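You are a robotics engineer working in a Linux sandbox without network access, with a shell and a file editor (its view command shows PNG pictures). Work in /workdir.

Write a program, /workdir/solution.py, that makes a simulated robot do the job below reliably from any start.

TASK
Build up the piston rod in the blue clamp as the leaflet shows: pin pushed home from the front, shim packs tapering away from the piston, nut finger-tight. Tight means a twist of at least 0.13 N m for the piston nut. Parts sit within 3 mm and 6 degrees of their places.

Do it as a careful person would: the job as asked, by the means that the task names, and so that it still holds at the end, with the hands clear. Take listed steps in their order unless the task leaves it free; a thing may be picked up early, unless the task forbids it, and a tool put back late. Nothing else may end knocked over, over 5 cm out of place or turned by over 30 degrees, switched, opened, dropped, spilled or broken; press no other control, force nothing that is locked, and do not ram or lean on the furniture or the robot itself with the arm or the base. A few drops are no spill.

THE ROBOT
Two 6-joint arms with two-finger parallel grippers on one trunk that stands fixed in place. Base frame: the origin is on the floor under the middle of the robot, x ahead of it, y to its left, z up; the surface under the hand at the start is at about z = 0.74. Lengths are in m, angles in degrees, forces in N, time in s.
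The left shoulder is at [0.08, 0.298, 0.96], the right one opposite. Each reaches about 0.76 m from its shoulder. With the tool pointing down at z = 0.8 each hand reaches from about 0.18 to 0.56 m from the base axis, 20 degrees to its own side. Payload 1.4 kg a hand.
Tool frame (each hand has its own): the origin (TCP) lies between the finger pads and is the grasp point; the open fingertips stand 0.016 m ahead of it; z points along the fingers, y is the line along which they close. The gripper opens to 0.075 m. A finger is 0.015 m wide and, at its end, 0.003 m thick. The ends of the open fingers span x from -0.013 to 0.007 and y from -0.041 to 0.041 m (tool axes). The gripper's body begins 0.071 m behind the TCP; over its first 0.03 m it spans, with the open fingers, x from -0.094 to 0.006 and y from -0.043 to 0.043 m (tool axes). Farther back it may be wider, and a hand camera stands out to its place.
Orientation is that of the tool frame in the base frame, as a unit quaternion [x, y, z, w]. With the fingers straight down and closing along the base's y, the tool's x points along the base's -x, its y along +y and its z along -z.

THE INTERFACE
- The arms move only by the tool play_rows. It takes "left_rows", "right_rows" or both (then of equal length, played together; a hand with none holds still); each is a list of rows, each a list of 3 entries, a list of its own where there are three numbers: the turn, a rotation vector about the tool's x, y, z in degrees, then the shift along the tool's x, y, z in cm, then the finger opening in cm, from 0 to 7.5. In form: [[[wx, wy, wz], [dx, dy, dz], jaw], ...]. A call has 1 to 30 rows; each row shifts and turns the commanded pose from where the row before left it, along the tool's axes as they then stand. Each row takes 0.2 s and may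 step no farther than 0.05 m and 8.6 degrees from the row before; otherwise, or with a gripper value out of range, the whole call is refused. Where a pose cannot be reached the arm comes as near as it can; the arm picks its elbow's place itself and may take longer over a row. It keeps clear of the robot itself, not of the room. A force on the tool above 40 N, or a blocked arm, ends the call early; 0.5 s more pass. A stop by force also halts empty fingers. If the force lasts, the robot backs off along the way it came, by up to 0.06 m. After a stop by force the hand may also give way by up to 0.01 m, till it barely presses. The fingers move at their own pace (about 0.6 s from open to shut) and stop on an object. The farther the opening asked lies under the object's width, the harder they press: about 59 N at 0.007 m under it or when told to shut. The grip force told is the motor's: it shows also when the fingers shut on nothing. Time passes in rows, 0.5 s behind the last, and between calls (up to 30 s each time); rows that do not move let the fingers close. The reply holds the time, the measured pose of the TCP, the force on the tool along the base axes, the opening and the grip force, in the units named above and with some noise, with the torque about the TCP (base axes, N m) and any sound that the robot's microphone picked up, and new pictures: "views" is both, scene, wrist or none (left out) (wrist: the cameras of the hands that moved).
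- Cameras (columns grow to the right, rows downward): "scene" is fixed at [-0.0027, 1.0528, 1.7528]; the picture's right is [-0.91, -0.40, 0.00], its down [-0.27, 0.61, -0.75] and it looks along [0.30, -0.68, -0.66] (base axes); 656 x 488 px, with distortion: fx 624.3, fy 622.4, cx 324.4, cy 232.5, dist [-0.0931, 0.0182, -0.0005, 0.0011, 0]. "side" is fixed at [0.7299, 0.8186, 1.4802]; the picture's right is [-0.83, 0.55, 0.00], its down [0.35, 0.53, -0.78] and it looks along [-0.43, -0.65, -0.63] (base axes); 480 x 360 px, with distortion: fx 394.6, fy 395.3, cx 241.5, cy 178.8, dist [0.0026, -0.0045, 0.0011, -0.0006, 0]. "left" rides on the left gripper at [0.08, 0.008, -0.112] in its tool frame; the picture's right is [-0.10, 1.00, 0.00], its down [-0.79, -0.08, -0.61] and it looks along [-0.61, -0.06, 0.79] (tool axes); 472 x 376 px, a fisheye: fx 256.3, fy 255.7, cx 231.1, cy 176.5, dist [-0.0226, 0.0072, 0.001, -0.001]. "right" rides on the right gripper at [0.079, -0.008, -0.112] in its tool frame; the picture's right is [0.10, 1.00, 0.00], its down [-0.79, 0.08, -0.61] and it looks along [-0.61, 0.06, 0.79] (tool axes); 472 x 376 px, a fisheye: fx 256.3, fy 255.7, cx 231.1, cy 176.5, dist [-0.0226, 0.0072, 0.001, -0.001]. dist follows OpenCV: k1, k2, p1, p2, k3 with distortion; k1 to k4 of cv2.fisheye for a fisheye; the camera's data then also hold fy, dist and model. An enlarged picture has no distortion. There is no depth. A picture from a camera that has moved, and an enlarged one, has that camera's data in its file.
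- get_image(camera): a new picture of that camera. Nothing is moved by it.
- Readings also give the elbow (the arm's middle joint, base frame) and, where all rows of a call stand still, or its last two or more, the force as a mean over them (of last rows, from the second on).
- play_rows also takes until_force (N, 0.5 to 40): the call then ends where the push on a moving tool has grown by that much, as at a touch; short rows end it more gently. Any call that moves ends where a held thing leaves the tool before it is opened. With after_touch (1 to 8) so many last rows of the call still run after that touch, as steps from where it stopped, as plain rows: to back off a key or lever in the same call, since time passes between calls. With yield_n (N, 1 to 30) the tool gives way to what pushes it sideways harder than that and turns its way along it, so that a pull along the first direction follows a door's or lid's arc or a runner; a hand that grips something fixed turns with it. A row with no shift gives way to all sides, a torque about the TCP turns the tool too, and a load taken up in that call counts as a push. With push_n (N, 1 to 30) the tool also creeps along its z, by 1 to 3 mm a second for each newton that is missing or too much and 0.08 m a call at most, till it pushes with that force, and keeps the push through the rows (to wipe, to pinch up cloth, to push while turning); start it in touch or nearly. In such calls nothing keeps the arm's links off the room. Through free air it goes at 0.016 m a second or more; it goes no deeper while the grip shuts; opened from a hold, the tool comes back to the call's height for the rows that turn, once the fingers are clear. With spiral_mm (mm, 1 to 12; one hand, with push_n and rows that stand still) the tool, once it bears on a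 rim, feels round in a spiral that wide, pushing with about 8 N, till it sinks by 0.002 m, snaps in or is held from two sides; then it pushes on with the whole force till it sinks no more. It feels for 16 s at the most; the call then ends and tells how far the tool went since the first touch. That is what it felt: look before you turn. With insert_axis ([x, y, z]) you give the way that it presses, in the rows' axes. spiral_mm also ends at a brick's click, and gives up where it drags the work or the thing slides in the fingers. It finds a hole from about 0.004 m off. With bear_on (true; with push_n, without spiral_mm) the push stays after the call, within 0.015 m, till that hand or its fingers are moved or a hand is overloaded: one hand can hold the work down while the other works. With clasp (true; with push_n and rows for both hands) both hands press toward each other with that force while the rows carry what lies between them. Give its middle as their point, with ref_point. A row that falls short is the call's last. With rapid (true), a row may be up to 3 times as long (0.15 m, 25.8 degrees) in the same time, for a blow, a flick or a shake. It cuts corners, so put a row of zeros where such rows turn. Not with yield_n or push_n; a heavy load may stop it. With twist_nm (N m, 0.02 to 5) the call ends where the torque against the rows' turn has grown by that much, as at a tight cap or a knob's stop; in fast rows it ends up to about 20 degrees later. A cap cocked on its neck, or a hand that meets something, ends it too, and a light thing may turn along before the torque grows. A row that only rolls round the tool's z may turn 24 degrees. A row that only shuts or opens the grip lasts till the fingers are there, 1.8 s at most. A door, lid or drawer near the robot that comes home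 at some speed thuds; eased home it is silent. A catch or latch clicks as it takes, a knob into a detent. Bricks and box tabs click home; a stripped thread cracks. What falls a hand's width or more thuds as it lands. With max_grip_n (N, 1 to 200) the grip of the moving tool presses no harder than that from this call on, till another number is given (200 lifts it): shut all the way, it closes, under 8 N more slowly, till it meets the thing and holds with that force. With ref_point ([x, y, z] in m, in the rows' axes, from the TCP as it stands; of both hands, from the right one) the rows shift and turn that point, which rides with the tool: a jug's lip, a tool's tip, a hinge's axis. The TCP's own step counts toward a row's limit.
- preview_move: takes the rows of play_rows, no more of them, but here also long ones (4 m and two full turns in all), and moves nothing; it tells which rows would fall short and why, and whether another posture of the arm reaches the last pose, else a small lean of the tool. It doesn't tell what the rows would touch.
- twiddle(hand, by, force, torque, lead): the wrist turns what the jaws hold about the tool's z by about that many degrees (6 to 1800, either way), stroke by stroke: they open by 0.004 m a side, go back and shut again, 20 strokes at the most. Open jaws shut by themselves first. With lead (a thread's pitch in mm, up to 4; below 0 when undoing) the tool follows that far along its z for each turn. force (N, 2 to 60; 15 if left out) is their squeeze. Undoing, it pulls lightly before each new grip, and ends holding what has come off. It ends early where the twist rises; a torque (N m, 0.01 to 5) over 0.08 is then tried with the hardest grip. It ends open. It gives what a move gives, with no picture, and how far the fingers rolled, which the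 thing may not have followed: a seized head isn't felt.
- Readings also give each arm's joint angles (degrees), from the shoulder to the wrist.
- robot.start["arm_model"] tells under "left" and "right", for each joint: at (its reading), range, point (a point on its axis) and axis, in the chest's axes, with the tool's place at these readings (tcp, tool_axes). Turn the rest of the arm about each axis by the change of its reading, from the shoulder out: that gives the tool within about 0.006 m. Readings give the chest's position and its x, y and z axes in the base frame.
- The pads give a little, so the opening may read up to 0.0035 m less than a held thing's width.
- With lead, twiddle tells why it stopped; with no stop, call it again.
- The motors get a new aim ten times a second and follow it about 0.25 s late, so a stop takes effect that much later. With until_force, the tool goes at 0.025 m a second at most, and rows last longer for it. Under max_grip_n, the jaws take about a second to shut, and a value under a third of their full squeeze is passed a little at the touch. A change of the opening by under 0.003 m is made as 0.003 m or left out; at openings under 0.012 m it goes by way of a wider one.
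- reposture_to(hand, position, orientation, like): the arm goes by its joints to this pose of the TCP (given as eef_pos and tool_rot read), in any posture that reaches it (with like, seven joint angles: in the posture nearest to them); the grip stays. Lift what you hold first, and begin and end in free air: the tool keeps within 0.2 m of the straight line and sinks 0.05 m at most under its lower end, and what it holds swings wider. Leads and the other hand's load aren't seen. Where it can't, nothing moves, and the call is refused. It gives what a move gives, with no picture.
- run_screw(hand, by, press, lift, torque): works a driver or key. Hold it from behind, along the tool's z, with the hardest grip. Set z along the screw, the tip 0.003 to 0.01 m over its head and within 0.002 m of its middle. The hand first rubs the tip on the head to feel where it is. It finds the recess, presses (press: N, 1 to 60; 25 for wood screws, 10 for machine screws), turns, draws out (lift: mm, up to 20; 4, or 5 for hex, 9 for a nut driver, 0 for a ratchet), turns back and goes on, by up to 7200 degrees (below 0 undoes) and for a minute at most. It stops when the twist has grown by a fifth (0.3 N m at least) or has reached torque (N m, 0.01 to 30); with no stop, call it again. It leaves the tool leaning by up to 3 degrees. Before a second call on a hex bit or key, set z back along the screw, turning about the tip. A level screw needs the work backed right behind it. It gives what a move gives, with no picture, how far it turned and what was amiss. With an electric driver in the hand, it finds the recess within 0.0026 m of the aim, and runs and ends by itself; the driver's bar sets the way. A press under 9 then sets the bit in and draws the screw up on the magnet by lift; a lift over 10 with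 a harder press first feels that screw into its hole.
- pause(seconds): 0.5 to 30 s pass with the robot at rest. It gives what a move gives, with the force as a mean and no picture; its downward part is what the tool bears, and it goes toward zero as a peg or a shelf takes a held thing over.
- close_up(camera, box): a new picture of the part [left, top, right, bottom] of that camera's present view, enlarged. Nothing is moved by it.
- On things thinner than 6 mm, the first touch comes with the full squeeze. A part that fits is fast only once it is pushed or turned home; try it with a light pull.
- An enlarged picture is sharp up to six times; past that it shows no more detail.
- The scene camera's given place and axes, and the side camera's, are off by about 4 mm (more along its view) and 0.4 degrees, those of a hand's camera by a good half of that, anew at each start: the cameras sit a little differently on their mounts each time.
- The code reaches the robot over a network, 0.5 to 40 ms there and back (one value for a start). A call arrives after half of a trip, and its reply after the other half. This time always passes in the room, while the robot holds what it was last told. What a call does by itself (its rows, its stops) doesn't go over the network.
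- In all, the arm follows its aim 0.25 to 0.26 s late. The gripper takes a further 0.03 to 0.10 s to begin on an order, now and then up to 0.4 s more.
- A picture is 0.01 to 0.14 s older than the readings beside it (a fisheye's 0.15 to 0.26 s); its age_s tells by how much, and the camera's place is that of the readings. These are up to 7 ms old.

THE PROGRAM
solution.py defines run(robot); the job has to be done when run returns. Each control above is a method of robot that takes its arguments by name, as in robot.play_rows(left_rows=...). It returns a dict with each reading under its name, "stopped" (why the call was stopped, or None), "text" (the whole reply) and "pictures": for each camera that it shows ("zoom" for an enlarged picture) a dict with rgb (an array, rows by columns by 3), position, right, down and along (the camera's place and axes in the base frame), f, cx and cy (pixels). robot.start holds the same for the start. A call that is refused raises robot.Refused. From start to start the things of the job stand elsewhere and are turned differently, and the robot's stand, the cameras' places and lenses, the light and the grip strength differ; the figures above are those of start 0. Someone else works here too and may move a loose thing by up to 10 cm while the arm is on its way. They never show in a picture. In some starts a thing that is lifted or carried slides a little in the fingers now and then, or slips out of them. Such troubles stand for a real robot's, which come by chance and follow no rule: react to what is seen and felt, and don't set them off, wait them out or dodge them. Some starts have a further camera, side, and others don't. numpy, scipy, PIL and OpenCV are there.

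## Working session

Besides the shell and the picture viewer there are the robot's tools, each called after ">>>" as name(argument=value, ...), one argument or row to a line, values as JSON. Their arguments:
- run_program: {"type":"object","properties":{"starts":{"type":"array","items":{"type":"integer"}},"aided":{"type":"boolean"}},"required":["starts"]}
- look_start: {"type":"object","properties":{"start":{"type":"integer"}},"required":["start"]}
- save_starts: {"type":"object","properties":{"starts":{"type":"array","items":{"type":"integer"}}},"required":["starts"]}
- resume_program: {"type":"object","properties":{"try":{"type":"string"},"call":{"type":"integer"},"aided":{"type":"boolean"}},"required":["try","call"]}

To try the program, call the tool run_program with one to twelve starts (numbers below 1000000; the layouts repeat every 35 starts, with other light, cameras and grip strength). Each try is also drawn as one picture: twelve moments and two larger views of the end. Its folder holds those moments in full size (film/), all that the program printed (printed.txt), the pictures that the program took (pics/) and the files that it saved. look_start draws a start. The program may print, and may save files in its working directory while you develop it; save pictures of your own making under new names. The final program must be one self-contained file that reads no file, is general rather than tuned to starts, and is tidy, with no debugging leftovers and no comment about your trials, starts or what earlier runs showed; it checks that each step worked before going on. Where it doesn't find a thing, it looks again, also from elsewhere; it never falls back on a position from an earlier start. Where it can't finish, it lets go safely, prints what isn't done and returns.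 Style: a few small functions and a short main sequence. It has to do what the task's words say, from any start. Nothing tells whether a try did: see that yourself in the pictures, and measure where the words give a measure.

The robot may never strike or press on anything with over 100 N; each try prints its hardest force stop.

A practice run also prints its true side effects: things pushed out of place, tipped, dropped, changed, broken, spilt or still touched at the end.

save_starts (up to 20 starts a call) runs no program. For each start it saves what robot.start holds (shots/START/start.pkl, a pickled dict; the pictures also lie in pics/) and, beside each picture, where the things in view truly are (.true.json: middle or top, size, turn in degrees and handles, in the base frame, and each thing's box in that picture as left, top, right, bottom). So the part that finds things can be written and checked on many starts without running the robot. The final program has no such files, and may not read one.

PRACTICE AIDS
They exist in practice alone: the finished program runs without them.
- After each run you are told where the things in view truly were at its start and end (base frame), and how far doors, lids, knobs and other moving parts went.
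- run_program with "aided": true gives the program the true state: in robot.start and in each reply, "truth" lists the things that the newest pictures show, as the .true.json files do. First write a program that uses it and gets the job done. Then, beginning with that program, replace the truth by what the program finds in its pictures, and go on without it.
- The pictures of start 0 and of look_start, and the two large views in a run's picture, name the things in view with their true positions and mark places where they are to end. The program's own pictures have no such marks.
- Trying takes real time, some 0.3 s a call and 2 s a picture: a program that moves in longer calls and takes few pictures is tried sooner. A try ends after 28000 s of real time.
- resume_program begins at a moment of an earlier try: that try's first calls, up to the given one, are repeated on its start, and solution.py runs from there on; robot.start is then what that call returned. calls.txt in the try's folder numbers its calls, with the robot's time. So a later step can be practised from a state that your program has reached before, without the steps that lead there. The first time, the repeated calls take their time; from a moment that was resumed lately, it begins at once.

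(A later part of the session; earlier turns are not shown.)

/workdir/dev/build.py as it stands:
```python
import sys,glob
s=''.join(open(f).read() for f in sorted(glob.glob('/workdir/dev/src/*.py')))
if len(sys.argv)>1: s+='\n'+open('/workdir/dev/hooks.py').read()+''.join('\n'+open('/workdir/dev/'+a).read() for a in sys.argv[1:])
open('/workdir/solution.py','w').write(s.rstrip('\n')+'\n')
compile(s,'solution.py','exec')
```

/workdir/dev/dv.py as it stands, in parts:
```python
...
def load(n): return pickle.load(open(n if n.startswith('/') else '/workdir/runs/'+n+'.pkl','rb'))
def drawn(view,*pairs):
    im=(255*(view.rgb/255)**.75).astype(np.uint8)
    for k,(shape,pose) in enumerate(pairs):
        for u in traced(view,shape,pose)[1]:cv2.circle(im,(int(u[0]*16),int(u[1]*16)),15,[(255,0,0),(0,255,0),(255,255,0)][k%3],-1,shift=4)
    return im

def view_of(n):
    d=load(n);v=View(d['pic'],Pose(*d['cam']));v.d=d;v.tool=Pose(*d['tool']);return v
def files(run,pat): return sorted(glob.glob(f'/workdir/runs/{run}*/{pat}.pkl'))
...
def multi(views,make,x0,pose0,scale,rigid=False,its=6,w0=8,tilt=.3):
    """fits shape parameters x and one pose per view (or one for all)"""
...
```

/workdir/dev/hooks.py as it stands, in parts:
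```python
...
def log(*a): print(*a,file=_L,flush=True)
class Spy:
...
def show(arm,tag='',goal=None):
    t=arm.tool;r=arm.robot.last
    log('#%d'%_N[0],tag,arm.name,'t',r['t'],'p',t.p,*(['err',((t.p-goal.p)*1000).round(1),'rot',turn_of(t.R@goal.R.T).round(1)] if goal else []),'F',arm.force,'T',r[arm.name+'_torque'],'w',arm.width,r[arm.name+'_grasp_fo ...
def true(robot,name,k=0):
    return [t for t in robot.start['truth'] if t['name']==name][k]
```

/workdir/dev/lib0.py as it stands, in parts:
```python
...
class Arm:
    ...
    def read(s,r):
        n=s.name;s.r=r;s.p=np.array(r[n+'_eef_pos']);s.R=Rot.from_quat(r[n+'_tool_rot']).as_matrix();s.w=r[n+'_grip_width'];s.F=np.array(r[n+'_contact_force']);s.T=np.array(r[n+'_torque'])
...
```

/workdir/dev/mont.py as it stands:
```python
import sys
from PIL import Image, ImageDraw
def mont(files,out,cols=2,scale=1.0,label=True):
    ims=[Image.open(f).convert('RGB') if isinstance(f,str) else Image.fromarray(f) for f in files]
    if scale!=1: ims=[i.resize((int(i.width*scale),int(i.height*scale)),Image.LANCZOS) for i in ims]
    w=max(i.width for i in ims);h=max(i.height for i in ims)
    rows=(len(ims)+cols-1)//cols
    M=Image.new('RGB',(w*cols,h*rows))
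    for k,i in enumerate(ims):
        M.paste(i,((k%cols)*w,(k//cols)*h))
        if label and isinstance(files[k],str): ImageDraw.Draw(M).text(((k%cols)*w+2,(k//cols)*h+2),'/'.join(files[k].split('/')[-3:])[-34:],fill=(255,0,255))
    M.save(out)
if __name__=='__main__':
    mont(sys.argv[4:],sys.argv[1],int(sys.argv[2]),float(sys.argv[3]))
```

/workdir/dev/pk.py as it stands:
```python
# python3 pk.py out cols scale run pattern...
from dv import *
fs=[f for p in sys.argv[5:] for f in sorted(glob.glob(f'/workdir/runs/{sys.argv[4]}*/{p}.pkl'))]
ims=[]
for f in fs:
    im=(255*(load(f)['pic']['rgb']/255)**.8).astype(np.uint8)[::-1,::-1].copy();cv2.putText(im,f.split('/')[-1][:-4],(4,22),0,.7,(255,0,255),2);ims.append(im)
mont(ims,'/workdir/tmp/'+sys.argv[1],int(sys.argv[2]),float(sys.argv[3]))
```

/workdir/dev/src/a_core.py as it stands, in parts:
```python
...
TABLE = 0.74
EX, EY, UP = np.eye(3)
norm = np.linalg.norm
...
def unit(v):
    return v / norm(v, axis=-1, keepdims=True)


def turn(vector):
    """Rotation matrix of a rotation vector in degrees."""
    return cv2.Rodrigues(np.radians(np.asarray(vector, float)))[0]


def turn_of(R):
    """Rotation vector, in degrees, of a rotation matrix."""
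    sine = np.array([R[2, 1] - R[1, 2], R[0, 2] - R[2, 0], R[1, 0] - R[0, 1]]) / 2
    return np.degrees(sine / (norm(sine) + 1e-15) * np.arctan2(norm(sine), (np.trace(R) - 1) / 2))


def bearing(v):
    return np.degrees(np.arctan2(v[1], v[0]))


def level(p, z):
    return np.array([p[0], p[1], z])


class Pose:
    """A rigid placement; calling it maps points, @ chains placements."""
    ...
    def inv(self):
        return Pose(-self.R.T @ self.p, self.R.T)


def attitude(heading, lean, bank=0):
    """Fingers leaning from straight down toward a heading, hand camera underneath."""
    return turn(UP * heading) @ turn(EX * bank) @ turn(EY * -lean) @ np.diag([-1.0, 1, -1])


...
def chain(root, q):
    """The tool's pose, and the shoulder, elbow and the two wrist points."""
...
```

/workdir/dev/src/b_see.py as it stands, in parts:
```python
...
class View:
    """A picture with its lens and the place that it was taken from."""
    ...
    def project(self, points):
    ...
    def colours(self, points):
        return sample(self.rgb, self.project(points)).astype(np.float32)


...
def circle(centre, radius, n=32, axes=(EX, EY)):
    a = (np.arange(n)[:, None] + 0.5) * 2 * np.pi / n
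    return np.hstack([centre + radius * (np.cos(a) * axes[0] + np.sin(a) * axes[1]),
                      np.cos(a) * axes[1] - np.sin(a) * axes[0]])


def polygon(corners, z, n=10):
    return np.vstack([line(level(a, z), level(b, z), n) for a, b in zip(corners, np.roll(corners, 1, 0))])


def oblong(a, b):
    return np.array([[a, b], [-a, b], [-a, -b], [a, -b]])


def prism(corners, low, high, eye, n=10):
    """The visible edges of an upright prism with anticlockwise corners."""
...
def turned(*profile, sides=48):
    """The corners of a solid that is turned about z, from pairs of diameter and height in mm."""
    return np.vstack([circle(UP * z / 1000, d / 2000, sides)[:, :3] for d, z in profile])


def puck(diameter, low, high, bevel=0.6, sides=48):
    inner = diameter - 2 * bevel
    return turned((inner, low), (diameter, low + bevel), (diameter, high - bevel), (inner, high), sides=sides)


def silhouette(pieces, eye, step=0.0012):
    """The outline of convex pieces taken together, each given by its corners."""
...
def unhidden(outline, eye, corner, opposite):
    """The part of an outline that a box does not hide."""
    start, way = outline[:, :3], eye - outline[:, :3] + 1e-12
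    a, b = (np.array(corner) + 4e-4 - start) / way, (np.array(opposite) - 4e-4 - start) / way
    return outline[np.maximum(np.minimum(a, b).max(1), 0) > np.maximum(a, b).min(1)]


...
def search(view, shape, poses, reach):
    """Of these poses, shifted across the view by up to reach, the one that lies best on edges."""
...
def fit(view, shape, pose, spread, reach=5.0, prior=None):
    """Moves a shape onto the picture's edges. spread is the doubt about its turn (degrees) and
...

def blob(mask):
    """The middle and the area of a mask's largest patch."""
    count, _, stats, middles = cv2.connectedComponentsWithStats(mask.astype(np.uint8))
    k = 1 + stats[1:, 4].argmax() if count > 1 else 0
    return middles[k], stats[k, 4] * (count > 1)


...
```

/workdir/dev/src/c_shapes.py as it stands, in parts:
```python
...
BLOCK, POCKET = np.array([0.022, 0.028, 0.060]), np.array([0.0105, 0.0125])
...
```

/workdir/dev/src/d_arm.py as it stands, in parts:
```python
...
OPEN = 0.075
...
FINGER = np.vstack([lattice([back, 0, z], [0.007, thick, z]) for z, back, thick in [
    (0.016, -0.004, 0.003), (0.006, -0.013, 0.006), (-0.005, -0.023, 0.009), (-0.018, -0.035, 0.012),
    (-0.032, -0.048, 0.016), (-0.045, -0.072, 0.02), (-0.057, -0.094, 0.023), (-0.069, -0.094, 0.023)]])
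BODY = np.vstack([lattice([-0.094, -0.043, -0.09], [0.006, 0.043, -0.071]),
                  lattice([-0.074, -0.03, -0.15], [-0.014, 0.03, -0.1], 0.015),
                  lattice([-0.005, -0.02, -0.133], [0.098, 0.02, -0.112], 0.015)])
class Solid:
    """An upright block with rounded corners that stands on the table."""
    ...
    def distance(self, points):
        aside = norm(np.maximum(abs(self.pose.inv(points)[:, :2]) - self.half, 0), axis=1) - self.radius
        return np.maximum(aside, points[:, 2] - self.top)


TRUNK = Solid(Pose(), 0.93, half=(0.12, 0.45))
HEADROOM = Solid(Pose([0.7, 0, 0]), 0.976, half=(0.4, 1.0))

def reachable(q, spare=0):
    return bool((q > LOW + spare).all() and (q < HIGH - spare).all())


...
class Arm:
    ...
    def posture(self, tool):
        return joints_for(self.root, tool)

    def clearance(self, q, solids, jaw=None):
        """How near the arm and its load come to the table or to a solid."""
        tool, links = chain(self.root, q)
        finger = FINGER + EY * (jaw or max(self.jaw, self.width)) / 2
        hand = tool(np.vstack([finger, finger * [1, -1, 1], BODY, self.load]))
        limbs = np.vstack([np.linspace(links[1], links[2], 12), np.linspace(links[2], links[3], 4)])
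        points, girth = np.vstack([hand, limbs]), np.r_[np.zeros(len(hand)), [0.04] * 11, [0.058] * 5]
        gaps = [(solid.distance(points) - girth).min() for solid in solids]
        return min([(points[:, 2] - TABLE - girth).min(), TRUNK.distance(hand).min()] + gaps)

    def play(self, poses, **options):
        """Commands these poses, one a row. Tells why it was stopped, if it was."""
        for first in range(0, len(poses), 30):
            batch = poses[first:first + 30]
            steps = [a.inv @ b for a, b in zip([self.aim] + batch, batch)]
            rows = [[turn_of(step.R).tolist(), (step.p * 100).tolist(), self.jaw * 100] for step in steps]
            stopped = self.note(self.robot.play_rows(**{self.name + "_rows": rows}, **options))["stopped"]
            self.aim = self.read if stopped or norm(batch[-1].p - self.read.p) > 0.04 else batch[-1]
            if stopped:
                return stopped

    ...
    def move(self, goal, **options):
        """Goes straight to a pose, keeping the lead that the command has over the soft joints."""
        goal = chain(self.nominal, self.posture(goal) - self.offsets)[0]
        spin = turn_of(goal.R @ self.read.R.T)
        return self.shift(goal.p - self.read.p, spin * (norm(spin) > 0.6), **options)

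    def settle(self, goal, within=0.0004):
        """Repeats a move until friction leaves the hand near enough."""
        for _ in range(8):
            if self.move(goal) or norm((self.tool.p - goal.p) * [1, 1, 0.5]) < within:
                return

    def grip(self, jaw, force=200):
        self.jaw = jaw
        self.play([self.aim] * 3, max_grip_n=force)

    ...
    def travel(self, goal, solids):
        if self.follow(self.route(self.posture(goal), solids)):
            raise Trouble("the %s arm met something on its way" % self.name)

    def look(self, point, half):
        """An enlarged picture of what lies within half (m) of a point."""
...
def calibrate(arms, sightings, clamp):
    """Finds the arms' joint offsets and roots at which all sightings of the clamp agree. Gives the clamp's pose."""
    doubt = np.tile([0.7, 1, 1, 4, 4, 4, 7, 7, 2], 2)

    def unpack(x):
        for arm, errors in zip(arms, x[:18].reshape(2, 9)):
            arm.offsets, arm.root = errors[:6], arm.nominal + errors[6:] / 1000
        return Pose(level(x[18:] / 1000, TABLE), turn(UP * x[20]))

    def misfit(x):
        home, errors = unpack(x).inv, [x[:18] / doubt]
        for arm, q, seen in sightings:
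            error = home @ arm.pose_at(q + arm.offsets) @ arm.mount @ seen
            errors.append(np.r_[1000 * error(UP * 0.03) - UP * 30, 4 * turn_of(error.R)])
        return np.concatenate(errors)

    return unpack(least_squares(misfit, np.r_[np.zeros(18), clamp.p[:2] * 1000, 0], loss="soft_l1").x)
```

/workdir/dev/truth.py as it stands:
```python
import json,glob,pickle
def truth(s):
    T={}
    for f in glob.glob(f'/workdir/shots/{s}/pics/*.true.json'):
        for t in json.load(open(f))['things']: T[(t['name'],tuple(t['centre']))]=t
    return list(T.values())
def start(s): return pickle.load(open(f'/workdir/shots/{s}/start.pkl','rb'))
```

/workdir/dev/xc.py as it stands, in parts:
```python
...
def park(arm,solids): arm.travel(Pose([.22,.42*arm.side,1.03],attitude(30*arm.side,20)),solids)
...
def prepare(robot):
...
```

```bash
cd /workdir; cut -c1-200 runs/011_start0/log.txt; cd dev; python3 - <<'E'
from dv import *
from truth import *
ims=[]
for s in(3,14,25):
    v=View(start(s)['pictures']['scene']);im=v.rgb.copy()
    for z,c in((.90,(255,0,0)),(.86,(0,255,0))):
        for u in v.project(polygon(oblong(.12,.45),z,25)[:,:3]):cv2.circle(im,tuple(u.astype(int)),2,c,-1)
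    ims.append(im)
mont(ims,'../tmp/m.jpg',3,.56)
E
```

```text
0.3 0 46 0.755 xmin 0.322 limit nearest [0.158 0.28  0.777] [  0.  21. 172. -59.   0.   0.]
0.3 0 46 0.8 xmin 0.326 body nearest [0.162 0.28  0.822] [  0.  -2. 169. -33.   0.   0.]
0.3 0 46 0.85 xmin 0.312 body nearest [0.148 0.28  0.872] [  0. -25. 166.  -6.   0.   0.]
0.3 0 46 0.92 xmin 0.288 body nearest [0.124 0.28  0.942] [  0. -44. 155.  23.   0.   0.]
0.3 0 30 0.755 xmin 0.312 body nearest [0.161 0.28  0.821] [  0.  12. 160. -21.   0.   0.]
0.12 -30 46 0.755 xmin 0.281 body nearest [0.129 0.185 0.777] [-43.  22. 166. -53.  10.  -9.]
0.12 -30 46 0.8 xmin 0.302 body nearest [0.15  0.185 0.822] [-39.   5. 161. -32.   7.  -7.]
0.12 -30 46 0.85 xmin 0.233 body nearest [0.081 0.185 0.872] [-55. -24. 164.  -4.  18. -18.]
0.12 -30 46 0.92 xmin 0.143  nearest [-0.008  0.185  0.942] [-87. -40. 151.  40.  37. -47.]
0.12 -30 30 0.755 xmin 0.291 body nearest [0.15  0.178 0.821] [-39.  18. 150. -17.   5.  -8.]
0.48 30 46 0.755 xmin 0.288 body nearest [0.136 0.415 0.777] [ 42.  22. 165. -52.  -9.   8.]
0.48 30 46 0.8 xmin 0.312 body nearest [0.16  0.415 0.822] [ 38.   7. 159. -32.  -6.   5.]
0.48 30 46 0.85 xmin 0.229 body nearest [0.078 0.415 0.872] [ 56. -25. 165.  -3. -18.  19.]
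0.48 30 46 0.92 xmin 0.143  nearest [-0.008  0.415  0.942] [ 87. -40. 151.  40. -37.  47.]
0.48 30 30 0.755 xmin 0.302 body nearest [0.16  0.422 0.821] [ 38.  19. 148. -16.  -4.   7.]
0.0 -40 46 0.755 xmin 0.277 body nearest [0.139 0.09  0.777] [-58.  29. 145. -38.  13. -13.]
0.0 -40 46 0.8 xmin 0.288 body nearest [0.15  0.09  0.822] [-57.  18. 143. -26.  12. -12.]
0.0 -40 46 0.85 xmin 0.202 body nearest [0.064 0.09  0.872] [-73.  -0. 146.  -7.  23. -24.]
0.0 -40 46 0.92 xmin 0.143  nearest [0.005 0.09  0.942] [-86. -12. 137.  20.  31. -36.]
0.0 -40 30 0.755 xmin 0.281 body nearest [0.152 0.082 0.821] [-55.  29. 130.  -8.   8. -13.]
0.3 40 46 0.755 xmin 0.295 body nearest [0.156 0.21  0.777] [-19.  15. 167. -30.  38. -49.]
0.3 40 46 0.8 xmin 0.298 body nearest [0.16  0.21  0.822] [-19.  -3. 164.  -9.  38. -49.]
0.3 40 46 0.85 xmin 0.233 body nearest [0.095 0.21  0.872] [-29. -36. 165.  30.  42. -61.]
0.3 40 46 0.92 xmin 0.198 body nearest [0.06  0.21  0.942] [-39. -48. 151.  66.  45. -75.]
0.3 40 30 0.755 xmin 0.291 body nearest [0.162 0.218 0.821] [ -8.  10. 159. -10.  22. -44.]
0.3 70 46 0.755 xmin 0.236 body nearest [0.161 0.153 0.777] [ -30.   17.  157.   16.   45. -104.]
0.3 70 46 0.8 xmin 0.236 body nearest [0.161 0.153 0.822] [ -30.    3.  155.   32.   45. -104.]
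0.3 70 46 0.85 xmin 0.212 body nearest [0.137 0.153 0.872] [ -35.  -13.  152.   55.   44. -110.]
0.3 70 46 0.92 xmin 0.202 limit nearest [0.127 0.153 0.942] [ -37.  -23.  142.   78.   43. -114.]
0.3 70 30 0.755 xmin 0.233 body nearest [0.162 0.165 0.821] [-15.   7. 162.   9.  30. -84.]
0.15 -70 46 0.755 xmin 0.240 limit nearest [0.165 0.297 0.777] [-24.  16. 172. -44. -31.  36.]
0.15 -70 46 0.8 xmin 0.236 body nearest [0.161 0.297 0.822] [-24.  -8. 170. -18. -31.  35.]
0.15 -70 46 0.85 xmin 0.212 body nearest [0.137 0.297 0.872] [-29. -34. 167.   9. -28.  32.]
0.15 -70 46 0.92 xmin 0.181 body nearest [0.106 0.297 0.942] [-36. -52. 156.  36. -24.  25.]
0.15 -70 30 0.755 xmin 0.233 body nearest [0.162 0.285 0.821] [-34.   9. 162. -16. -17.  32.]
every row is in reach
```

View /workdir/tmp/m.jpg

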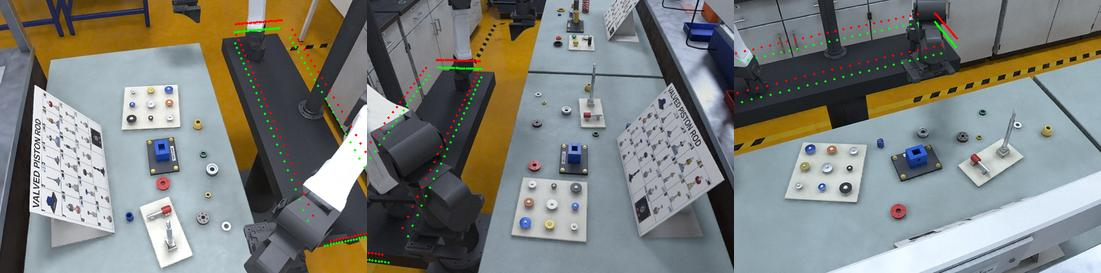

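```bash
cd /workdir/dev; python3 - <<'E'
s=open('src/d_arm.py').read()
s=s.replace("TRUNK = Solid(Pose(), 0.93, half=(0.12, 0.45))","TRUNK = [Solid(Pose(), 0.848, half=(0.156, 0.55))] + [Solid(Pose([0.06, y, 0]), 0.99, 0.085) for y in (-0.3, 0.3)]")
s=s.replace('''        gaps = [(solid.distance(points) - girth).min() for solid in solids]
        return min([(points[:, 2] - TABLE - girth).min(), TRUNK.distance(hand).min()] + gaps)''','''        gaps = [solid.distance(points) - girth for solid in solids] + [solid.distance(hand) for solid in TRUNK]
        return np.concatenate(gaps + [hand[:, 2] - TABLE]).min()''')
open('src/d_arm.py','w').write(s)
E
cat > t_rod.py <<'E'
from dv import *
ims=[]
def top(x): return lambda eye:silhouette([turned((x[0],110),(x[0],x[2]-x[3]),(x[0]-2*x[3],x[2])),turned((x[1],x[2]),(x[1],204-x[4]),(x[1]-2*x[4],204))],eye-0,.001)
def topr(x):
    f=top(x)
    def g(eye):
        o=f(eye);return o[o[:,2]>.115]
    return g
V=[view_of(f) for f in files('010','*_rod[4-7]')];x0=[12,9,162,.8,1];P=[]
for v in V:
    c=Pose([.51,.474,.747]);out=unit(level(c.p-v.pose.p,0));p=search(v,topr(x0),[c+out*d for d in np.arange(-.009,.0091,.003)],.01)
    for r in(9,4):p,share=fit(v,topr(x0),p,[.3,.3,1,.01,.01,.01],r)
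    P.append(p)
x,q,r=multi(V,topr,x0,P,[1e-4,.5,2,.5,.5],w0=6);print(x,r,[(a(UP*.204)).round(4) for a in q])
ims+=[drawn(v,(topr(x),a)) for v,a in zip(V,q)]
def foot(x):
    def f(eye):
        o=np.vstack([prism(oblong(x[0]/2000,x[1]/2000),.021,x[2]/1000,eye),silhouette([puck(x[3],x[2],x[4],.3),turned((12,x[4]),(12,90))],eye),])
        o=np.vstack([o[o[:,2]<.085],prism(oblong(x[5]/2000,x[6]/2000),0,x[7]/1000,eye)])
        return unhidden(o,eye,[-.006,-.006,.02],[.006,.006,.09])
    return f
V=[view_of(f) for f in files('010','*_rod[0-3]')];x0=[20,24,28,18,34,28,32,20];P=[]
for v in V:
    c=Pose([.51,.474,.747],turn(UP*-9));out=unit(level(c.p-v.pose.p,0));p=search(v,foot(x0),[c+out*d for d in np.arange(-.009,.0091,.003)],.01)
    for r in(9,4):p,share=fit(v,foot(x0),p,[.3,.3,3,.01,.01,.01],r)
    P.append(p)
x,q,r=multi(V,foot,x0,P,[1e-4,1e-4,1e-4,2,2,3,3,3],w0=14,its=10);print(x,r,[(a.p.round(4),turn_of(a.R).round(1)) for a in q])
ims+=[drawn(v,(foot(x),a)) for v,a in zip(V,q)]
def pin(x):
    ps=[p[:,[2,0,1]] for p in(puck(x[0],-x[1],0,x[2]),turned((x[3],0),(x[3],78-x[1]-x[4]),(x[3]-2*x[5],78-x[1])))]
    return lambda eye:np.vstack([silhouette(ps,eye),circle([-x[1]/1000,0,0],x[0]/2000-x[2]/1000,24,(EY,UP))])
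V=[view_of(f) for f in files('010','*_pin?')];x0=[22,28,1.5,9,2,1.5];P=[]
for v in V:
    c=Pose([.484,.375,.769],turn(UP*-9));out=unit(level(c.p-v.pose.p,0));p=search(v,pin(x0),[c+out*d for d in np.arange(-.009,.0091,.003)],.01)
    for r in(9,4):p,share=fit(v,pin(x0),p,[.3,.3,3,.01,.01,.01],r)
    P.append(p)
x,q,r=multi(V,pin,x0,P,[1e-4,2,1,1,1,1],w0=14,its=10);print(x,r,[(a.p.round(4),turn_of(a.R).round(1)) for a in q])
ims+=[drawn(v,(pin(x),a)) for v,a in zip(V,q)]
mont([i[::-1,::-1] for i in ims],'../tmp/m.jpg',4,.58)
E
python3 t_rod.py
```

```text
[ 12.       8.5881 163.7363   0.5831   1.1171] 0.19972184637426343 [array([0.4921, 0.4772, 0.9584]), array([0.493 , 0.4638, 0.9588]), array([0.4997, 0.4571, 0.9562]), array([0.5082, 0.4755, 0.9498])]
[20.     24.     28.     19.869  34.6183 28.9205 32.1974 18.6622] 0.19023708820826454 [(array([0.5035, 0.4774, 0.7504]), array([ 0.8,  2.6, -9.5])), (array([0.501 , 0.4737, 0.7517]), array([-0.6,  2.3, -7.5])), (array([0.5031, 0.4706, 0.7514]), array([ -1.9,   0.4, -13.4])), (array([0.5054, 0.4749, 0.7513]), array([ -0.2,   1.1, -11.2]))]
[22.     29.606   2.3678  9.5746  3.1973  2.1528] 0.21535620118150847 [(array([0.4823, 0.3763, 0.7708]), array([ 0.2,  0.7, -9.9])), (array([0.481 , 0.3748, 0.7716]), array([-0. ,  1.2, -8.8])), (array([0.4816, 0.3769, 0.7701]), array([ -0.1,  -0.8, -12. ])), (array([0.4806, 0.3778, 0.7728]), array([ 0.4,  1.1, -9.8]))]
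```

View /workdir/tmp/m.jpg

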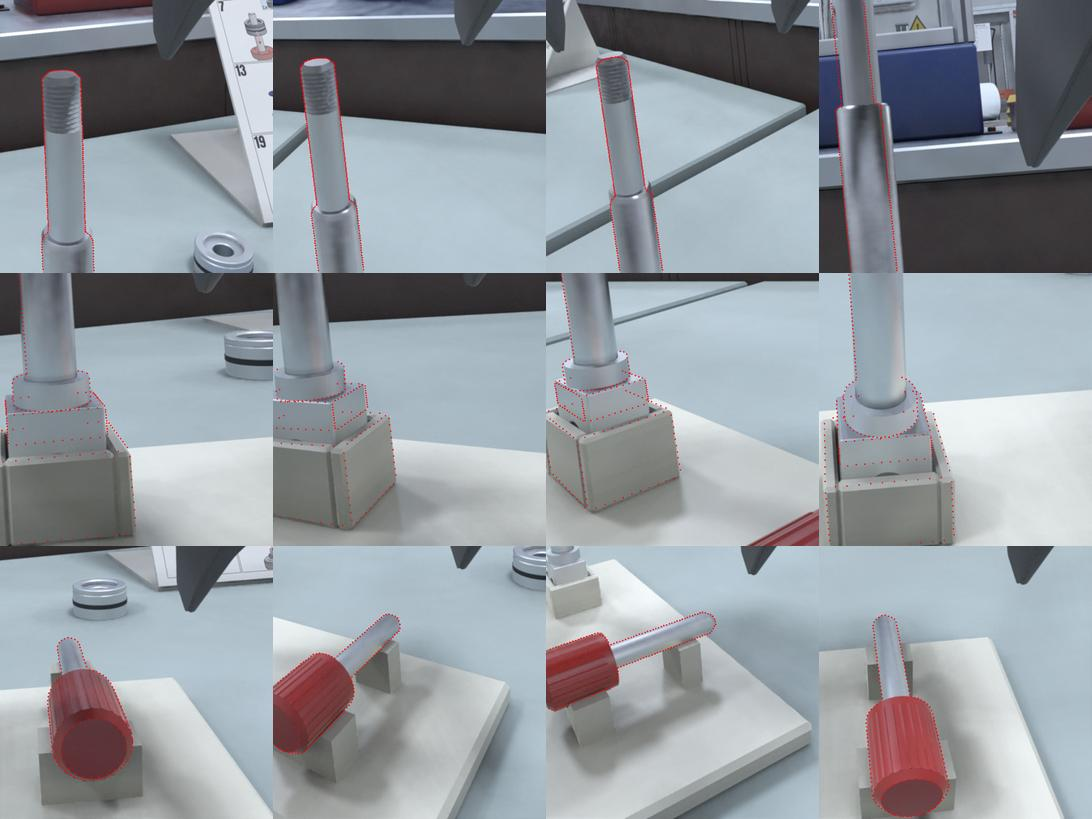

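```bash
cd /workdir/dev; cat > t_rod2.py <<'E'
from dv import *
def rect(v,c,z0,z1,half=.016,s=1e-4):
    out=unit(level(c-v.pose.p,0));lat=np.cross(UP,out)
    zs=np.arange(z1,z0,-s);ys=np.arange(-half,half+s/2,s)
    return v.colours(level(c,0)+zs[:,None,None]*UP+ys[None,:,None]*lat),out,lat
c=np.array([.504,.475,0])
for it in range(2):
  A=[];b=[];ims=[]
  for f in files('010','*_rod[4-7]'):
    v=view_of(f);im,out,lat=rect(v,c,.895,.96);r=[]
    for za,zb in((.918,.934),(.900,.909),(.941,.949)):
        p=im[int((.96-zb)*1e4):int((.96-za)*1e4)];g=np.median(norm(np.sqrt(p[:,2:])-np.sqrt(p[:,:-2]),axis=-1),0)
        pk=[i for i in range(1,len(g)-1) if g[i]>g[i-1] and g[i]>=g[i+1] and g[i]>.12];pk=[(i+1+.5*(g[i-1]-g[i+1])/(g[i-1]-2*g[i]+g[i+1]))*.1-16 for i in pk];pk=[x for x in pk if abs(x)<10] or [0]
        r.append((round(pk[-1]-pk[0],2),round((pk[-1]+pk[0])/2,2)))
    print(f[-12:],r,norm(level(c-v.pose.p,0)).round(4));A.append(lat[:2]);b.append(r[0][1]/1000)
    im=im.astype(np.uint8).copy()
    for z in range(0,650,50):im[z,:12]=(255,0,0)
    ims.append(im[:,40:-40])
  c[:2]+=np.linalg.lstsq(np.array(A[:3]),b[:3],rcond=None)[0];print(c)
mont(ims,'../tmp/m.jpg',4,1.1)
E
python3 t_rod2.py | sed 's/np.float..//g'
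```

```text
179_rod4.pkl [((9.57), (-0.65)), ((13.5), (-0.29)), ((19.21), (-0.21))] 0.1116
182_rod5.pkl [((9.92), (-3.1)), ((13.8), (-2.69)), ((19.27), (-0.07))] 0.1187
185_rod6.pkl [((10.01), (-3.09)), ((13.98), (-2.69)), ((9.66), (-3.37))] 0.1319
188_rod7.pkl [((14.19), (0.79)), ((19.3), (-0.04)), ((15.27), (-1.81))] 0.1511
[0.5069 0.4734 0.    ]
179_rod4.pkl [((9.89), (0.05)), ((13.86), (0.43)), ((18.2), (-0.64))] 0.1148
182_rod5.pkl [((10.02), (-0.25)), ((13.95), (0.17)), ((19.85), (0.06))] 0.1202
185_rod6.pkl [((9.96), (0.16)), ((13.94), (0.56)), ((9.62), (-0.1))] 0.1316
188_rod7.pkl [((14.26), (2.66)), ((19.55), (-0.0)), ((15.59), (0.15))] 0.1537
[0.5068 0.4734 0.    ]
```

View /workdir/tmp/m.jpg

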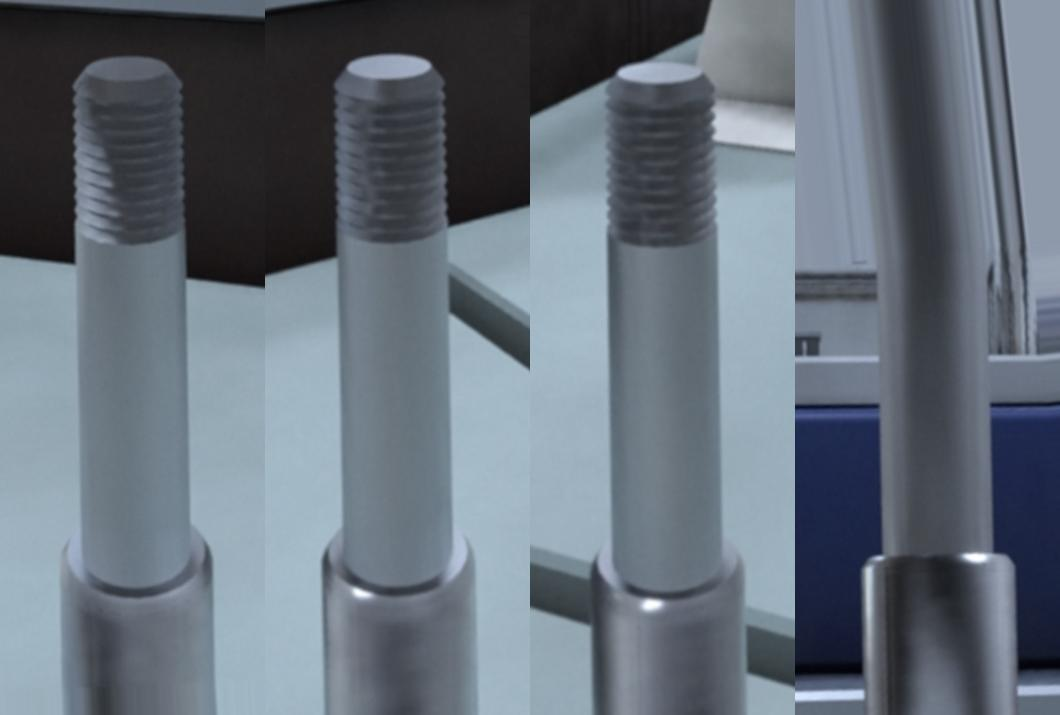

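```bash
cd /workdir/dev
python3 - <<'E'
s=open('src/d_arm.py').read()
a=s.index('    def clearance(');b=s.index('    def play(')
s=s[:a]+'''    def clearance(self, q, solids, jaw=None, load=None):
        """How near the arm and its load come to a solid or the robot's trunk, or the hand's body to the table."""
        tool, links = chain(self.root, q)
        finger = FINGER + EY * (jaw or max(self.jaw, self.width)) / 2
        hand = tool(np.vstack([BODY, finger, finger * [1, -1, 1], self.load if load is None else load]))
        limbs = np.vstack([np.linspace(links[1], links[2], 12), np.linspace(links[2], links[3], 4)])
        points, girth = np.vstack([hand, limbs]), np.r_[np.zeros(len(hand)), [0.04] * 11, [0.058] * 5]
        gaps = [solid.distance(points) - girth for solid in solids] + [solid.distance(hand) + 0.006 for solid in TRUNK]
        return np.concatenate(gaps + [hand[:len(BODY), 2] - TABLE]).min()

'''+s[b:]
s=s.replace("half=(0.156, 0.55))] + [Solid(Pose([0.06, y, 0]), 0.99, 0.085)","half=(0.162, 0.55))] + [Solid(Pose([0.06, y, 0]), 0.99, 0.09)").replace("Pose(), 0.848","Pose(), 0.855")
s=s.replace("HEADROOM =","TOP = Solid(Pose([0.7, 0, 0]), TABLE, half=(0.6, 1.0))\nHEADROOM =").replace("self.posture(goal), solids)):","self.posture(goal), solids + [TOP])):")
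s=s.replace('''    doubt = np.tile([0.7, 1, 1, 4, 4, 4, 7, 7, 2], 2)

    def unpack(x):
        for arm, errors in zip(arms, x[:18].reshape(2, 9)):
            arm.offsets, arm.root = errors[:6], arm.nominal + errors[6:] / 1000
        return Pose(level(x[18:] / 1000, TABLE), turn(UP * x[20]))
''','''    doubt, tip = np.tile([0.7, 1, 1, 4, 4, 4, 7, 7, 2, 0.3, 0.3, 0.3], 2), Pose(UP * 0.016)
    mounts = [tip.inv @ arm.mount for arm in arms]

    def unpack(x):
        for arm, mount, errors in zip(arms, mounts, x[:24].reshape(2, 12)):
            arm.offsets, arm.root = errors[:6], arm.nominal + errors[6:9] / 1000
            arm.mount = Pose(tip.p, turn(errors[9:])) @ mount
        return Pose(level(x[24:] / 1000, TABLE), turn(UP * x[26]))
''').replace("[x[:18] / doubt]","[x[:24] / doubt]").replace("np.zeros(18)","np.zeros(24)")
open('src/d_arm.py','w').write(s)
s=open('src/b_see.py').read()
s=s.replace('''def blob(mask):''','''def locate(view, shape, guess, spread, spins=(0,)):
    """Finds a shape near a guess, whose doubt is spread. Gives its pose and the share of its outline that was met."""
    far, toward = 2.5 * max(spread[3:5]), unit(level(guess.p - view.pose.p, 0))
    tries = [Pose(guess.p + toward * step, guess.R @ turn(UP * spin))
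             for step in np.linspace(-far, far, 2 * int(far / 0.004) + 3) for spin in spins]
    pose = search(view, shape, tries, far)
    for reach in (7, 3.5):
        pose, share = fit(view, shape, pose, spread, reach, Pose(guess.p, pose.R) if len(spins) > 1 else guess)
    return pose, share


def blob(mask):''')
open('src/b_see.py','w').write(s)
E
cat >> src/c_shapes.py <<'E'
SEAT, SHOULDER, TIP, POCKET_DEPTH = 0.034, 0.160, 0.204, 0.028
EYE, KNOB, PIN_LENGTH = np.array([0.010, 0.012, 0.028]), 0.030, 0.048
PIN = [piece[:, [2, 0, 1]] for piece in (puck(22, -30, 0, 2.2), turned((9.5, 0), (9.5, 44.8), (5.3, 48)))]


def eye_shape(eye):
    """The rod's lower end, from the middle of its foot; the cross hole lies along x."""
    neck = silhouette([puck(20, 28, 34, 0.3), turned((14, 34), (14, 70))], eye, 0.0025)
    hole = circle([np.sign(eye[0]) * EYE[0], 0, 0.014], 0.0053, 12, (EY, UP))
    outline = np.vstack([prism(oblong(*EYE[:2]), 0, EYE[2], eye), hole, neck[neck[:, 2] < 0.055]])
    return unhidden(outline, eye, [-0.008, -0.008, EYE[2]], [0.008, 0.008, SEAT + 0.01])


def stand_shape(eye):
    """The rod's lower end in the socket of its stand."""
    rod, socket = eye_shape(eye), np.array([0.0145, 0.0165, 0.0187])
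    return np.vstack([unhidden(rod, eye, socket * [-1, -1, -1], socket), prism(oblong(*socket[:2]), 0, socket[2], eye)])


def tip_shape(covered):
    """The rod's upper end, as far as it stands out of what is built up."""
    pieces = [turned((14, 100), (14, 159.2), (12.4, 160)), turned((10, 160), (10, 190)),
              turned((9.7, 190), (9.7, 203), (7.8, 204))]

    def shape(eye):
        outline = silhouette(pieces, eye, 0.001)
        return outline[outline[:, 2] > max(covered + 0.004, 0.145)]
    return shape


def pin_shape(eye):
    """The pin, from the front of its knob; it points along x."""
    return np.vstack([silhouette(PIN, eye), circle(EX * -KNOB, 0.0088, 24, (EY, UP))])


E
cat > src/e_parts.py <<'E'
# ------------------------------------------------------------------- parts

PEG = TABLE + 0.022


class Part:
    """A thing to be fitted. Sizes are given in mm; pose is where it was last seen."""

    spins, leans, lift = (0,), (45, 40, 50, 35, 53, 30, 56, 25, 20), 0.05

    def __init__(self, name, diameter, height, colour, rest=TABLE, squeeze=25, pieces=None, bevel=0.55):
        self.name, self.colour, self.rest, self.squeeze, self.pose = name, np.array(colour), rest, squeeze, None
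        self.radius, self.width, self.height = diameter / 2000, diameter / 1000, height / 1000
        self.pieces = pieces or [puck(diameter, 0, height, bevel)]

    def shape(self, eye):
        return silhouette(self.pieces, eye)

    resting = shape

    @property
    def middle(self):
        return UP * self.height / 2

    @property
    def hold(self):
        """The point that is taken between the pads."""
        return UP * (0.003 if self.pose.p[2] > TABLE + 0.015 else 0.0095 + 0.003 * (self.height > 0.02))

    def headings(self, outward):
        return outward + np.arange(-110, 111, 10)

    def solids(self):
        return [Solid(self.pose, self.pose.p[2] + max(self.height, 0.006), self.radius)]


class Nut(Part):
    spins = range(0, 60, 10)

    def __init__(self):
        super().__init__("nut", 18.4, 8, (0, 0, 0), pieces=[puck(18.4, 0, 8, 0.7, 6)], squeeze=30)
        self.width = 0.016

    def headings(self, outward):
        return bearing(self.pose.R[:, 0]) + np.arange(-150, 211, 60)


class Rod(Part):
    leans, middle, hold, spins = (57, 55, 60), UP * 0.025, UP * 0.066, (-6, -3, 0, 3, 6)
    shape, resting = staticmethod(eye_shape), staticmethod(stand_shape)

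    def __init__(self):
        super().__init__("rod", 14, 204, (0, 0, 0), TABLE + 0.01, 200, [turned(*[(18, z) for z in range(0, 205, 12)], sides=6)])

    def headings(self, outward):
        return bearing(self.pose.R[:, 0]) + np.arange(-180, 180, 10)

    def solids(self):
        return [Solid(self.pose, self.pose.p[2] + TIP, 0.007), Solid(self.pose, self.pose.p[2] + SEAT, 0, (0.015, 0.017))]


class Pin(Part):
    leans, middle, hold, spins = (38, 42, 46), EX * 0.005, np.array([-0.019, 0, 0.001]), (-6, -3, 0, 3, 6)
    shape = resting = staticmethod(pin_shape)

    def __init__(self):
        super().__init__("pin", 22, 22, (0, 0, 0), TABLE + 0.032, 200, PIN)

    def headings(self, outward):
        return [bearing(self.pose.R[:, 0])]

    def solids(self):
        return [Solid(self.pose @ Pose(EX * 0.009), self.pose.p[2] + 0.011, 0, (0.04, 0.012))]


def rings():
    """What goes on the rod, in the leaflet's order."""
    rubber = [puck(36, 0, 12), turned((31.4, 12), (24, 29.4), (22.8, 30))]
    c = (0, 0, 0)
    return [Part("bump washer", 38, 3, c, PEG),
            Part("bump rubber", 36, 30, c, squeeze=10, pieces=rubber),
            Part("end cover", 46, 12, c),
            Part("seal head", 40, 22, c, pieces=[puck(39, 0, 22), puck(40, 6, 10, 0.6)]),
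            Part("rod seal", 26, 9, c, squeeze=10),
            Part("seal keeper", 32, 3, c, PEG),
            Part("spring", 23, 30, c, squeeze=15, bevel=1.2),
            Part("spring collar", 28, 9, c),
            Part("stop plate", 30, 4, c, PEG),
            Part("small blue shims", 23, 2, c, PEG, bevel=0.05),
            Part("large blue shims", 35, 2, c, PEG, bevel=0.05),
            Part("piston", 40, 14, c, pieces=[puck(39, 0, 14), puck(40, 2.5, 11.5, 0.2)]),
            Part("large silver shims", 35, 2, c, PEG, bevel=0.05),
            Part("medium silver shims", 28, 2, c, PEG, bevel=0.05),
            Part("small silver shims", 19, 2, c, PEG, bevel=0.05),
            Part("small black washer", 18, 3, c, PEG)]


E
cat > src/g_job.py <<'E'
# ------------------------------------------------------------------ taking

GRASP = np.array([0.002, 0, 0.0105])
SIGHT = np.linspace([0.08, 0, -0.112], GRASP, 16)[1:-3]


def hand_at(point, heading, lean):
    R = attitude(heading, lean)
    return Pose(point - R @ GRASP, R)


def opening(part):
    return min(OPEN, 2 * part.radius + 0.018)


def merit(arm, tools, solids, jaw):
    """How well the hand can stand in all these poses: the room it has, less for a twisted wrist."""
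    postures = [arm.posture(tool) for tool in tools]
    if not all(reachable(q, 2.5) for q in postures):
        return -1
    room = min(arm.clearance(q, solids, jaw, SIGHT) for q in postures)
    return min(room, 0.02) + 0.02 - 1.5e-4 * abs(postures[0][4:]).max() if room > 0.005 else -1


def plan(bench, part, goal, stops, keyed=False):
    """The arm, and its poses for taking a part and for holding it at a goal; the stops are offsets
    from the goal that it has to reach as well. A keyed part keeps its turn to the goal. Or None."""
    best, solids, source, target = (0, None), bench.solids(part), part.pose(part.hold), goal(part.hold)
    around = [solid for solid in solids if solid not in bench.work(stops)]
    for (rank, lean), arm in itertools.product(enumerate(part.leans), bench.arms):
        if best[0] > 0.08 - 0.003 * rank:
            break

        def rated(point, headings, offsets, solids):
            tools = [hand_at(point, heading, lean) for heading in headings]
            return [(merit(arm, [tool + way for way in offsets], solids, opening(part)), tool) for tool in tools]

        headings = np.array(part.headings(bearing(source - arm.root)))
        takes = rated(source, headings, [UP * 0, UP * 0.04], solids)
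        if max(take[0] for take in takes) < 0:
            continue
        swing = bearing(goal.R[:, 0]) - bearing(part.pose.R[:, 0])
        puts = rated(target, headings + swing if keyed else bearing(target - arm.root) + np.arange(-60, 61, 15), stops, around)
        for (a, take), (b, put) in zip(takes, puts) if keyed else itertools.product(takes, puts):
            if a + b - 0.003 * rank > best[0]:
                best = a + b - 0.003 * rank, (arm, take, put)
    return best[1]


def sight(arm, part, doubt):
    """Looks whether a part lies where it is thought to, and notes its exact pose."""
    view = arm.look(part.pose(part.middle), max(part.radius, 0.02) + 3 * doubt + 0.003)
    pose, share = locate(view, part.resting, part.pose, [0.7, 0.7, 6, doubt, doubt, min(doubt, 0.003)], part.spins)
    if share > 0.5:
        part.pose = pose
    return share > 0.5


def take(bench, arm, part, tool):
    """Takes a part, with the hand leaning and heading as in tool. Gives its pose in the hand, or None."""
    def over_part():
        R = turn(UP * (bearing(part.pose.R[:, 0]) - yaw) * (len(part.spins) > 1)) @ tool.R
        return Pose(part.pose(part.hold) - R @ GRASP, R)

    yaw, arm.jaw = bearing(part.pose.R[:, 0]), opening(part)
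    back = UP * 0.04 if part.height < 0.1 else level(tool.R[:, 2], 0) * -0.035
    bench.travel(arm, tool + back)
    if not sight(arm, part, 0.004):
        return None
    arm.settle(over_part() + back / 3, 0.002)
    arm.settle(over_part(), 0.001)
    sight(arm, part, 0.0012)
    arm.settle(over_part(), 0.0007)
    held = arm.tool.inv @ part.pose
    arm.grip(0, part.squeeze)
    if abs(arm.width - part.width + 0.001) > 0.004:
        arm.grip(opening(part))
        arm.move(arm.tool + back)
        return None
    held = held + EY * -held(part.hold)[1]
    arm.shift(UP * 0.012, pace=0.003)
    arm.shift(UP * 0.03)
    arm.load = held(np.vstack(part.pieces)[::3])
    return held


def in_hand(arm, part, held):
    """The part's pose in the hand as the camera sees it now, or None."""
    view = arm.look((arm.tool @ held)(part.middle), max(part.radius, 0.02) + 0.006)
    pose, share = locate(view, part.shape, arm.tool @ held, [1.5, 1.5, 1.5, 0.001, 0.001, 0.001])
    return arm.tool.inv @ pose if share > 0.4 else None


E
cat > xb.py <<'E'
class Bench:
    def __init__(s,robot):
        s.robot=robot;s.rod,s.pin,s.rings,s.nut=Rod(),Pin(),rings(),Nut();s.loose=[s.rod,s.pin,s.nut]+s.rings;s.fixed=[];s.built=[]
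    def solids(s,but=None):
        return s.fixed+s.built+[x for p in s.loose if p is not but for x in p.solids()]
    def work(s,stops): return s.built
    def travel(s,arm,goal):
        for o in s.arms:
            if o is not arm and norm(o.tool.p-[.22,.42*o.side,1.03])>.03:park(o,s.solids())
        arm.travel(goal,s.solids())
def aided(robot):
    b=Bench(robot);b.arms,b.clamp=prepare(robot);T=robot.start['truth']
    shift=np.zeros(3)
    def put(part,t,dz=0):part.pose=Pose(level(t['centre'],t['foot_top_z'][0]+dz),turn(UP*(t['yaw']+90)))
    put(b.rod,true(robot,'eyed piston rod'));put(b.pin,true(robot,'clamp pin'),.011);b.pin.pose=b.pin.pose@Pose(EX*-.009)
    N={'bump washer':'bump washer','bump rubber':'bump rubber','end cover':'end cover','seal head':'seal head','rod seal':'rod seal','seal keeper':'seal keeper','spring':'top-out spring','spring collar':'spring collar','stop plate':'stop plate','small blue shims':'small shim pack','piston':'banded piston','medium silver shims':'medium shim pack'}
    P={p.name:p for p in b.rings}
    for k,v in N.items():put(P[k],true(robot,v))
    o=P['bump washer'].pose.p;u=(P['medium silver shims'].pose.p-o)/2;w=P['small blue shims'].pose.p-o
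    for k,(i,j) in {'small black washer':(1,0),'large silver shims':(1,1),'small silver shims':(0,2),'large blue shims':(2,2)}.items():P[k].pose=Pose(o+u*i+w*j)
    b.nut.pose=Pose([.3615,.371,.74])
    b.fixed=[Solid(b.clamp,.757,0,(.05,.07)),Solid(b.rod.pose@Pose([0,-.05,0]),.751,0,(.05,.1))]
    b.built=[Solid(b.clamp,.8,0,BLOCK[:2])]
    return b
def stash(b,name):
    r=b.robot;b.robot=None
    for a in b.arms:a.robot=None
    import copy
    def enc(o):
        if isinstance(o,(Pose,Solid,Part,Arm,Bench)):return ('@',type(o).__name__,id(o),{k:enc(v) for k,v in o.__dict__.items() if not callable(v) or isinstance(v,Pose)})
        if isinstance(o,list):return [enc(v) for v in o]
        if isinstance(o,dict):return {k:enc(v) for k,v in o.items()}
        return o
    pickle.dump((enc(b),_N[0]),open(f'state_{name}.pk','wb'));log('STASH',name,'call',_N[0]);b.robot=r
    for a in b.arms:a.robot=r
def unstash(robot,data):
    import base64,zlib
    e,n=pickle.loads(zlib.decompress(base64.b64decode(data)));_N[0]=n;seen={}
    def dec(o):
        if isinstance(o,tuple) and len(o)==4 and isinstance(o[0],str) and o[0]=='@':
            if o[2] not in seen:
                x=seen[o[2]]=object.__new__(globals()[o[1]]);x.__dict__.update({k:dec(v) for k,v in o[3].items()})
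            return seen[o[2]]
        if isinstance(o,list):return [dec(v) for v in o]
        if isinstance(o,dict):return {k:dec(v) for k,v in o.items()}
        return o
    b=dec(e);b.robot=robot
    for a in b.arms:a.robot=robot
    return b
def fmt(P): return str((P.p*1000).round(1))+str(turn_of(P.R).round(1))
E
cat > x5.py <<'E'
def run(robot):
    robot=Spy(robot);b=aided(robot);stash(b,'cal');rod=b.rod
    goal=b.clamp@Pose(UP*(BLOCK[2]-POCKET_DEPTH));b.built,keep=[],b.built;b.fixed+=keep
    arm,tk,put=plan(b,rod,goal,[UP*0,UP*.04],True);log(arm.name,arm.posture(tk),arm.posture(put))
    TAG[0]='rod';held=take(b,arm,rod,tk);show(arm,'took');log('held',fmt(held));b.loose.remove(rod)
    b.travel(arm,put+UP*.04);TAG[0]='rodhand'
    for k in range(2):
        h=in_hand(arm,rod,held);log('in hand',fmt(held.inv@h));held=h
        v=arm.look(b.clamp(UP*.06),.045);C,sh=locate(v,clamp_shape,b.clamp,[.7,.7,1,.003,.003,.003]);log('clamp',fmt(b.clamp.inv@C),sh)
        mouth=C@Pose(UP*BLOCK[2])@held.inv;arm.settle(mouth+UP*.004);show(arm,'hover',mouth)
    stash(b,'hover')
    for z in (.002,0,-.002,-.004,-.008,-.014,-.02,-.026,-.029,-.032):
        arm.move(mouth+UP*z,pace=.003);show(arm,'down',mouth)
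        if arm.tool.p[2]-mouth.p[2]>z+.005:break
    arm.look(b.clamp(UP*.06),.045);arm.grip(.04);TAG[0]='in';arm.look(b.clamp(UP*.06),.045);arm.load=arm.load[:0]
    arm.shift(level(arm.tool.R[:,2],0)*-.05);arm.shift(UP*.03);arm.look(b.clamp(UP*.08),.06);stash(b,'rod')
E
python3 build.py xc.py xb.py x5.py
```

```text
(no output)
```

>>> run_program(
  starts=[0],
  aided=true,
)

```text
start 0: the program crashed; ended at 59 s after 52 calls; force stops 0; side effects: none; picture: runs/012_start0/film.png
truly, at the start (base frame, m): eyed piston rod middle [0.516, 0.453, 0.852], turned -101.0 degrees; clamp pin middle [0.497, 0.355, 0.772], turned -101.0 degrees; bump washer middle [0.486, -0.106, 0.763], turned -54.0 degrees; bump rubber middle [0.287, 0.233, 0.755], turned -47.0 degrees; end cover middle [0.366, 0.159, 0.746], turned 50.0 degrees; seal head middle [0.673, 0.283, 0.751], turned 22.0 degrees; rod seal middle [0.314, 0.071, 0.744], turned -46.0 degrees; seal keeper middle [0.411, -0.249, 0.763], turned -54.0 degrees; top-out spring middle [0.327, 0.471, 0.755], turned 113.0 degrees; spring collar middle [0.311, 0.351, 0.744], turned -98.0 degrees; stop plate middle [0.512, -0.265, 0.764], turned -54.0 degrees; small shim pack middle [0.528, -0.164, 0.763], turned -54.0 degrees; large shim pack middle [0.454, -0.307, 0.763], turned -54.0 degrees; banded piston middle [0.388, 0.3, 0.747], turned 71.0 degrees; large shim pack middle [0.47, -0.206, 0.763], turned -54.0 degrees; medium shim pack middle [0.369, -0.19, 0.763], turned -54.0 degrees
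truly, at the end (base frame, m): eyed piston rod middle [0.516, 0.453, 0.852], turned -101.0 degrees; clamp pin middle [0.497, 0.355, 0.772], turned -101.0 degrees; bump washer middle [0.486, -0.106, 0.763], turned -54.0 degrees; bump rubber middle [0.287, 0.233, 0.755], turned -47.0 degrees; end cover middle [0.366, 0.159, 0.746], turned 50.0 degrees; seal head middle [0.673, 0.283, 0.751], turned 22.0 degrees; rod seal middle [0.314, 0.071, 0.744], turned -46.0 degrees; seal keeper middle [0.411, -0.249, 0.763], turned -54.0 degrees; top-out spring middle [0.327, 0.471, 0.755], turned 113.0 degrees; spring collar middle [0.311, 0.351, 0.744], turned -98.0 degrees; stop plate middle [0.512, -0.265, 0.764], turned -54.0 degrees; small shim pack middle [0.528, -0.164, 0.763], turned -54.0 degrees; large shim pack middle [0.454, -0.307, 0.763], turned -54.0 degrees; banded piston middle [0.388, 0.3, 0.747], turned 71.0 degrees; large shim pack middle [0.47, -0.206, 0.763], turned -54.0 degrees; medium shim pack middle [0.369, -0.19, 0.763], turned -54.0 degrees
Traceback (most recent call last):
  File "solution.py", line 923, in run
    TAG[0]='rod';held=take(b,arm,rod,tk);show(arm,'took');log('held',fmt(held));b.loose.remove(rod)
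                                                                     ~~~^^^^^^
  File "solution.py", line 917, in fmt
    def fmt(P): return str((P.p*1000).round(1))+str(turn_of(P.R).round(1))
                            ^^^
AttributeError: 'NoneType' object has no attribute 'p'
```

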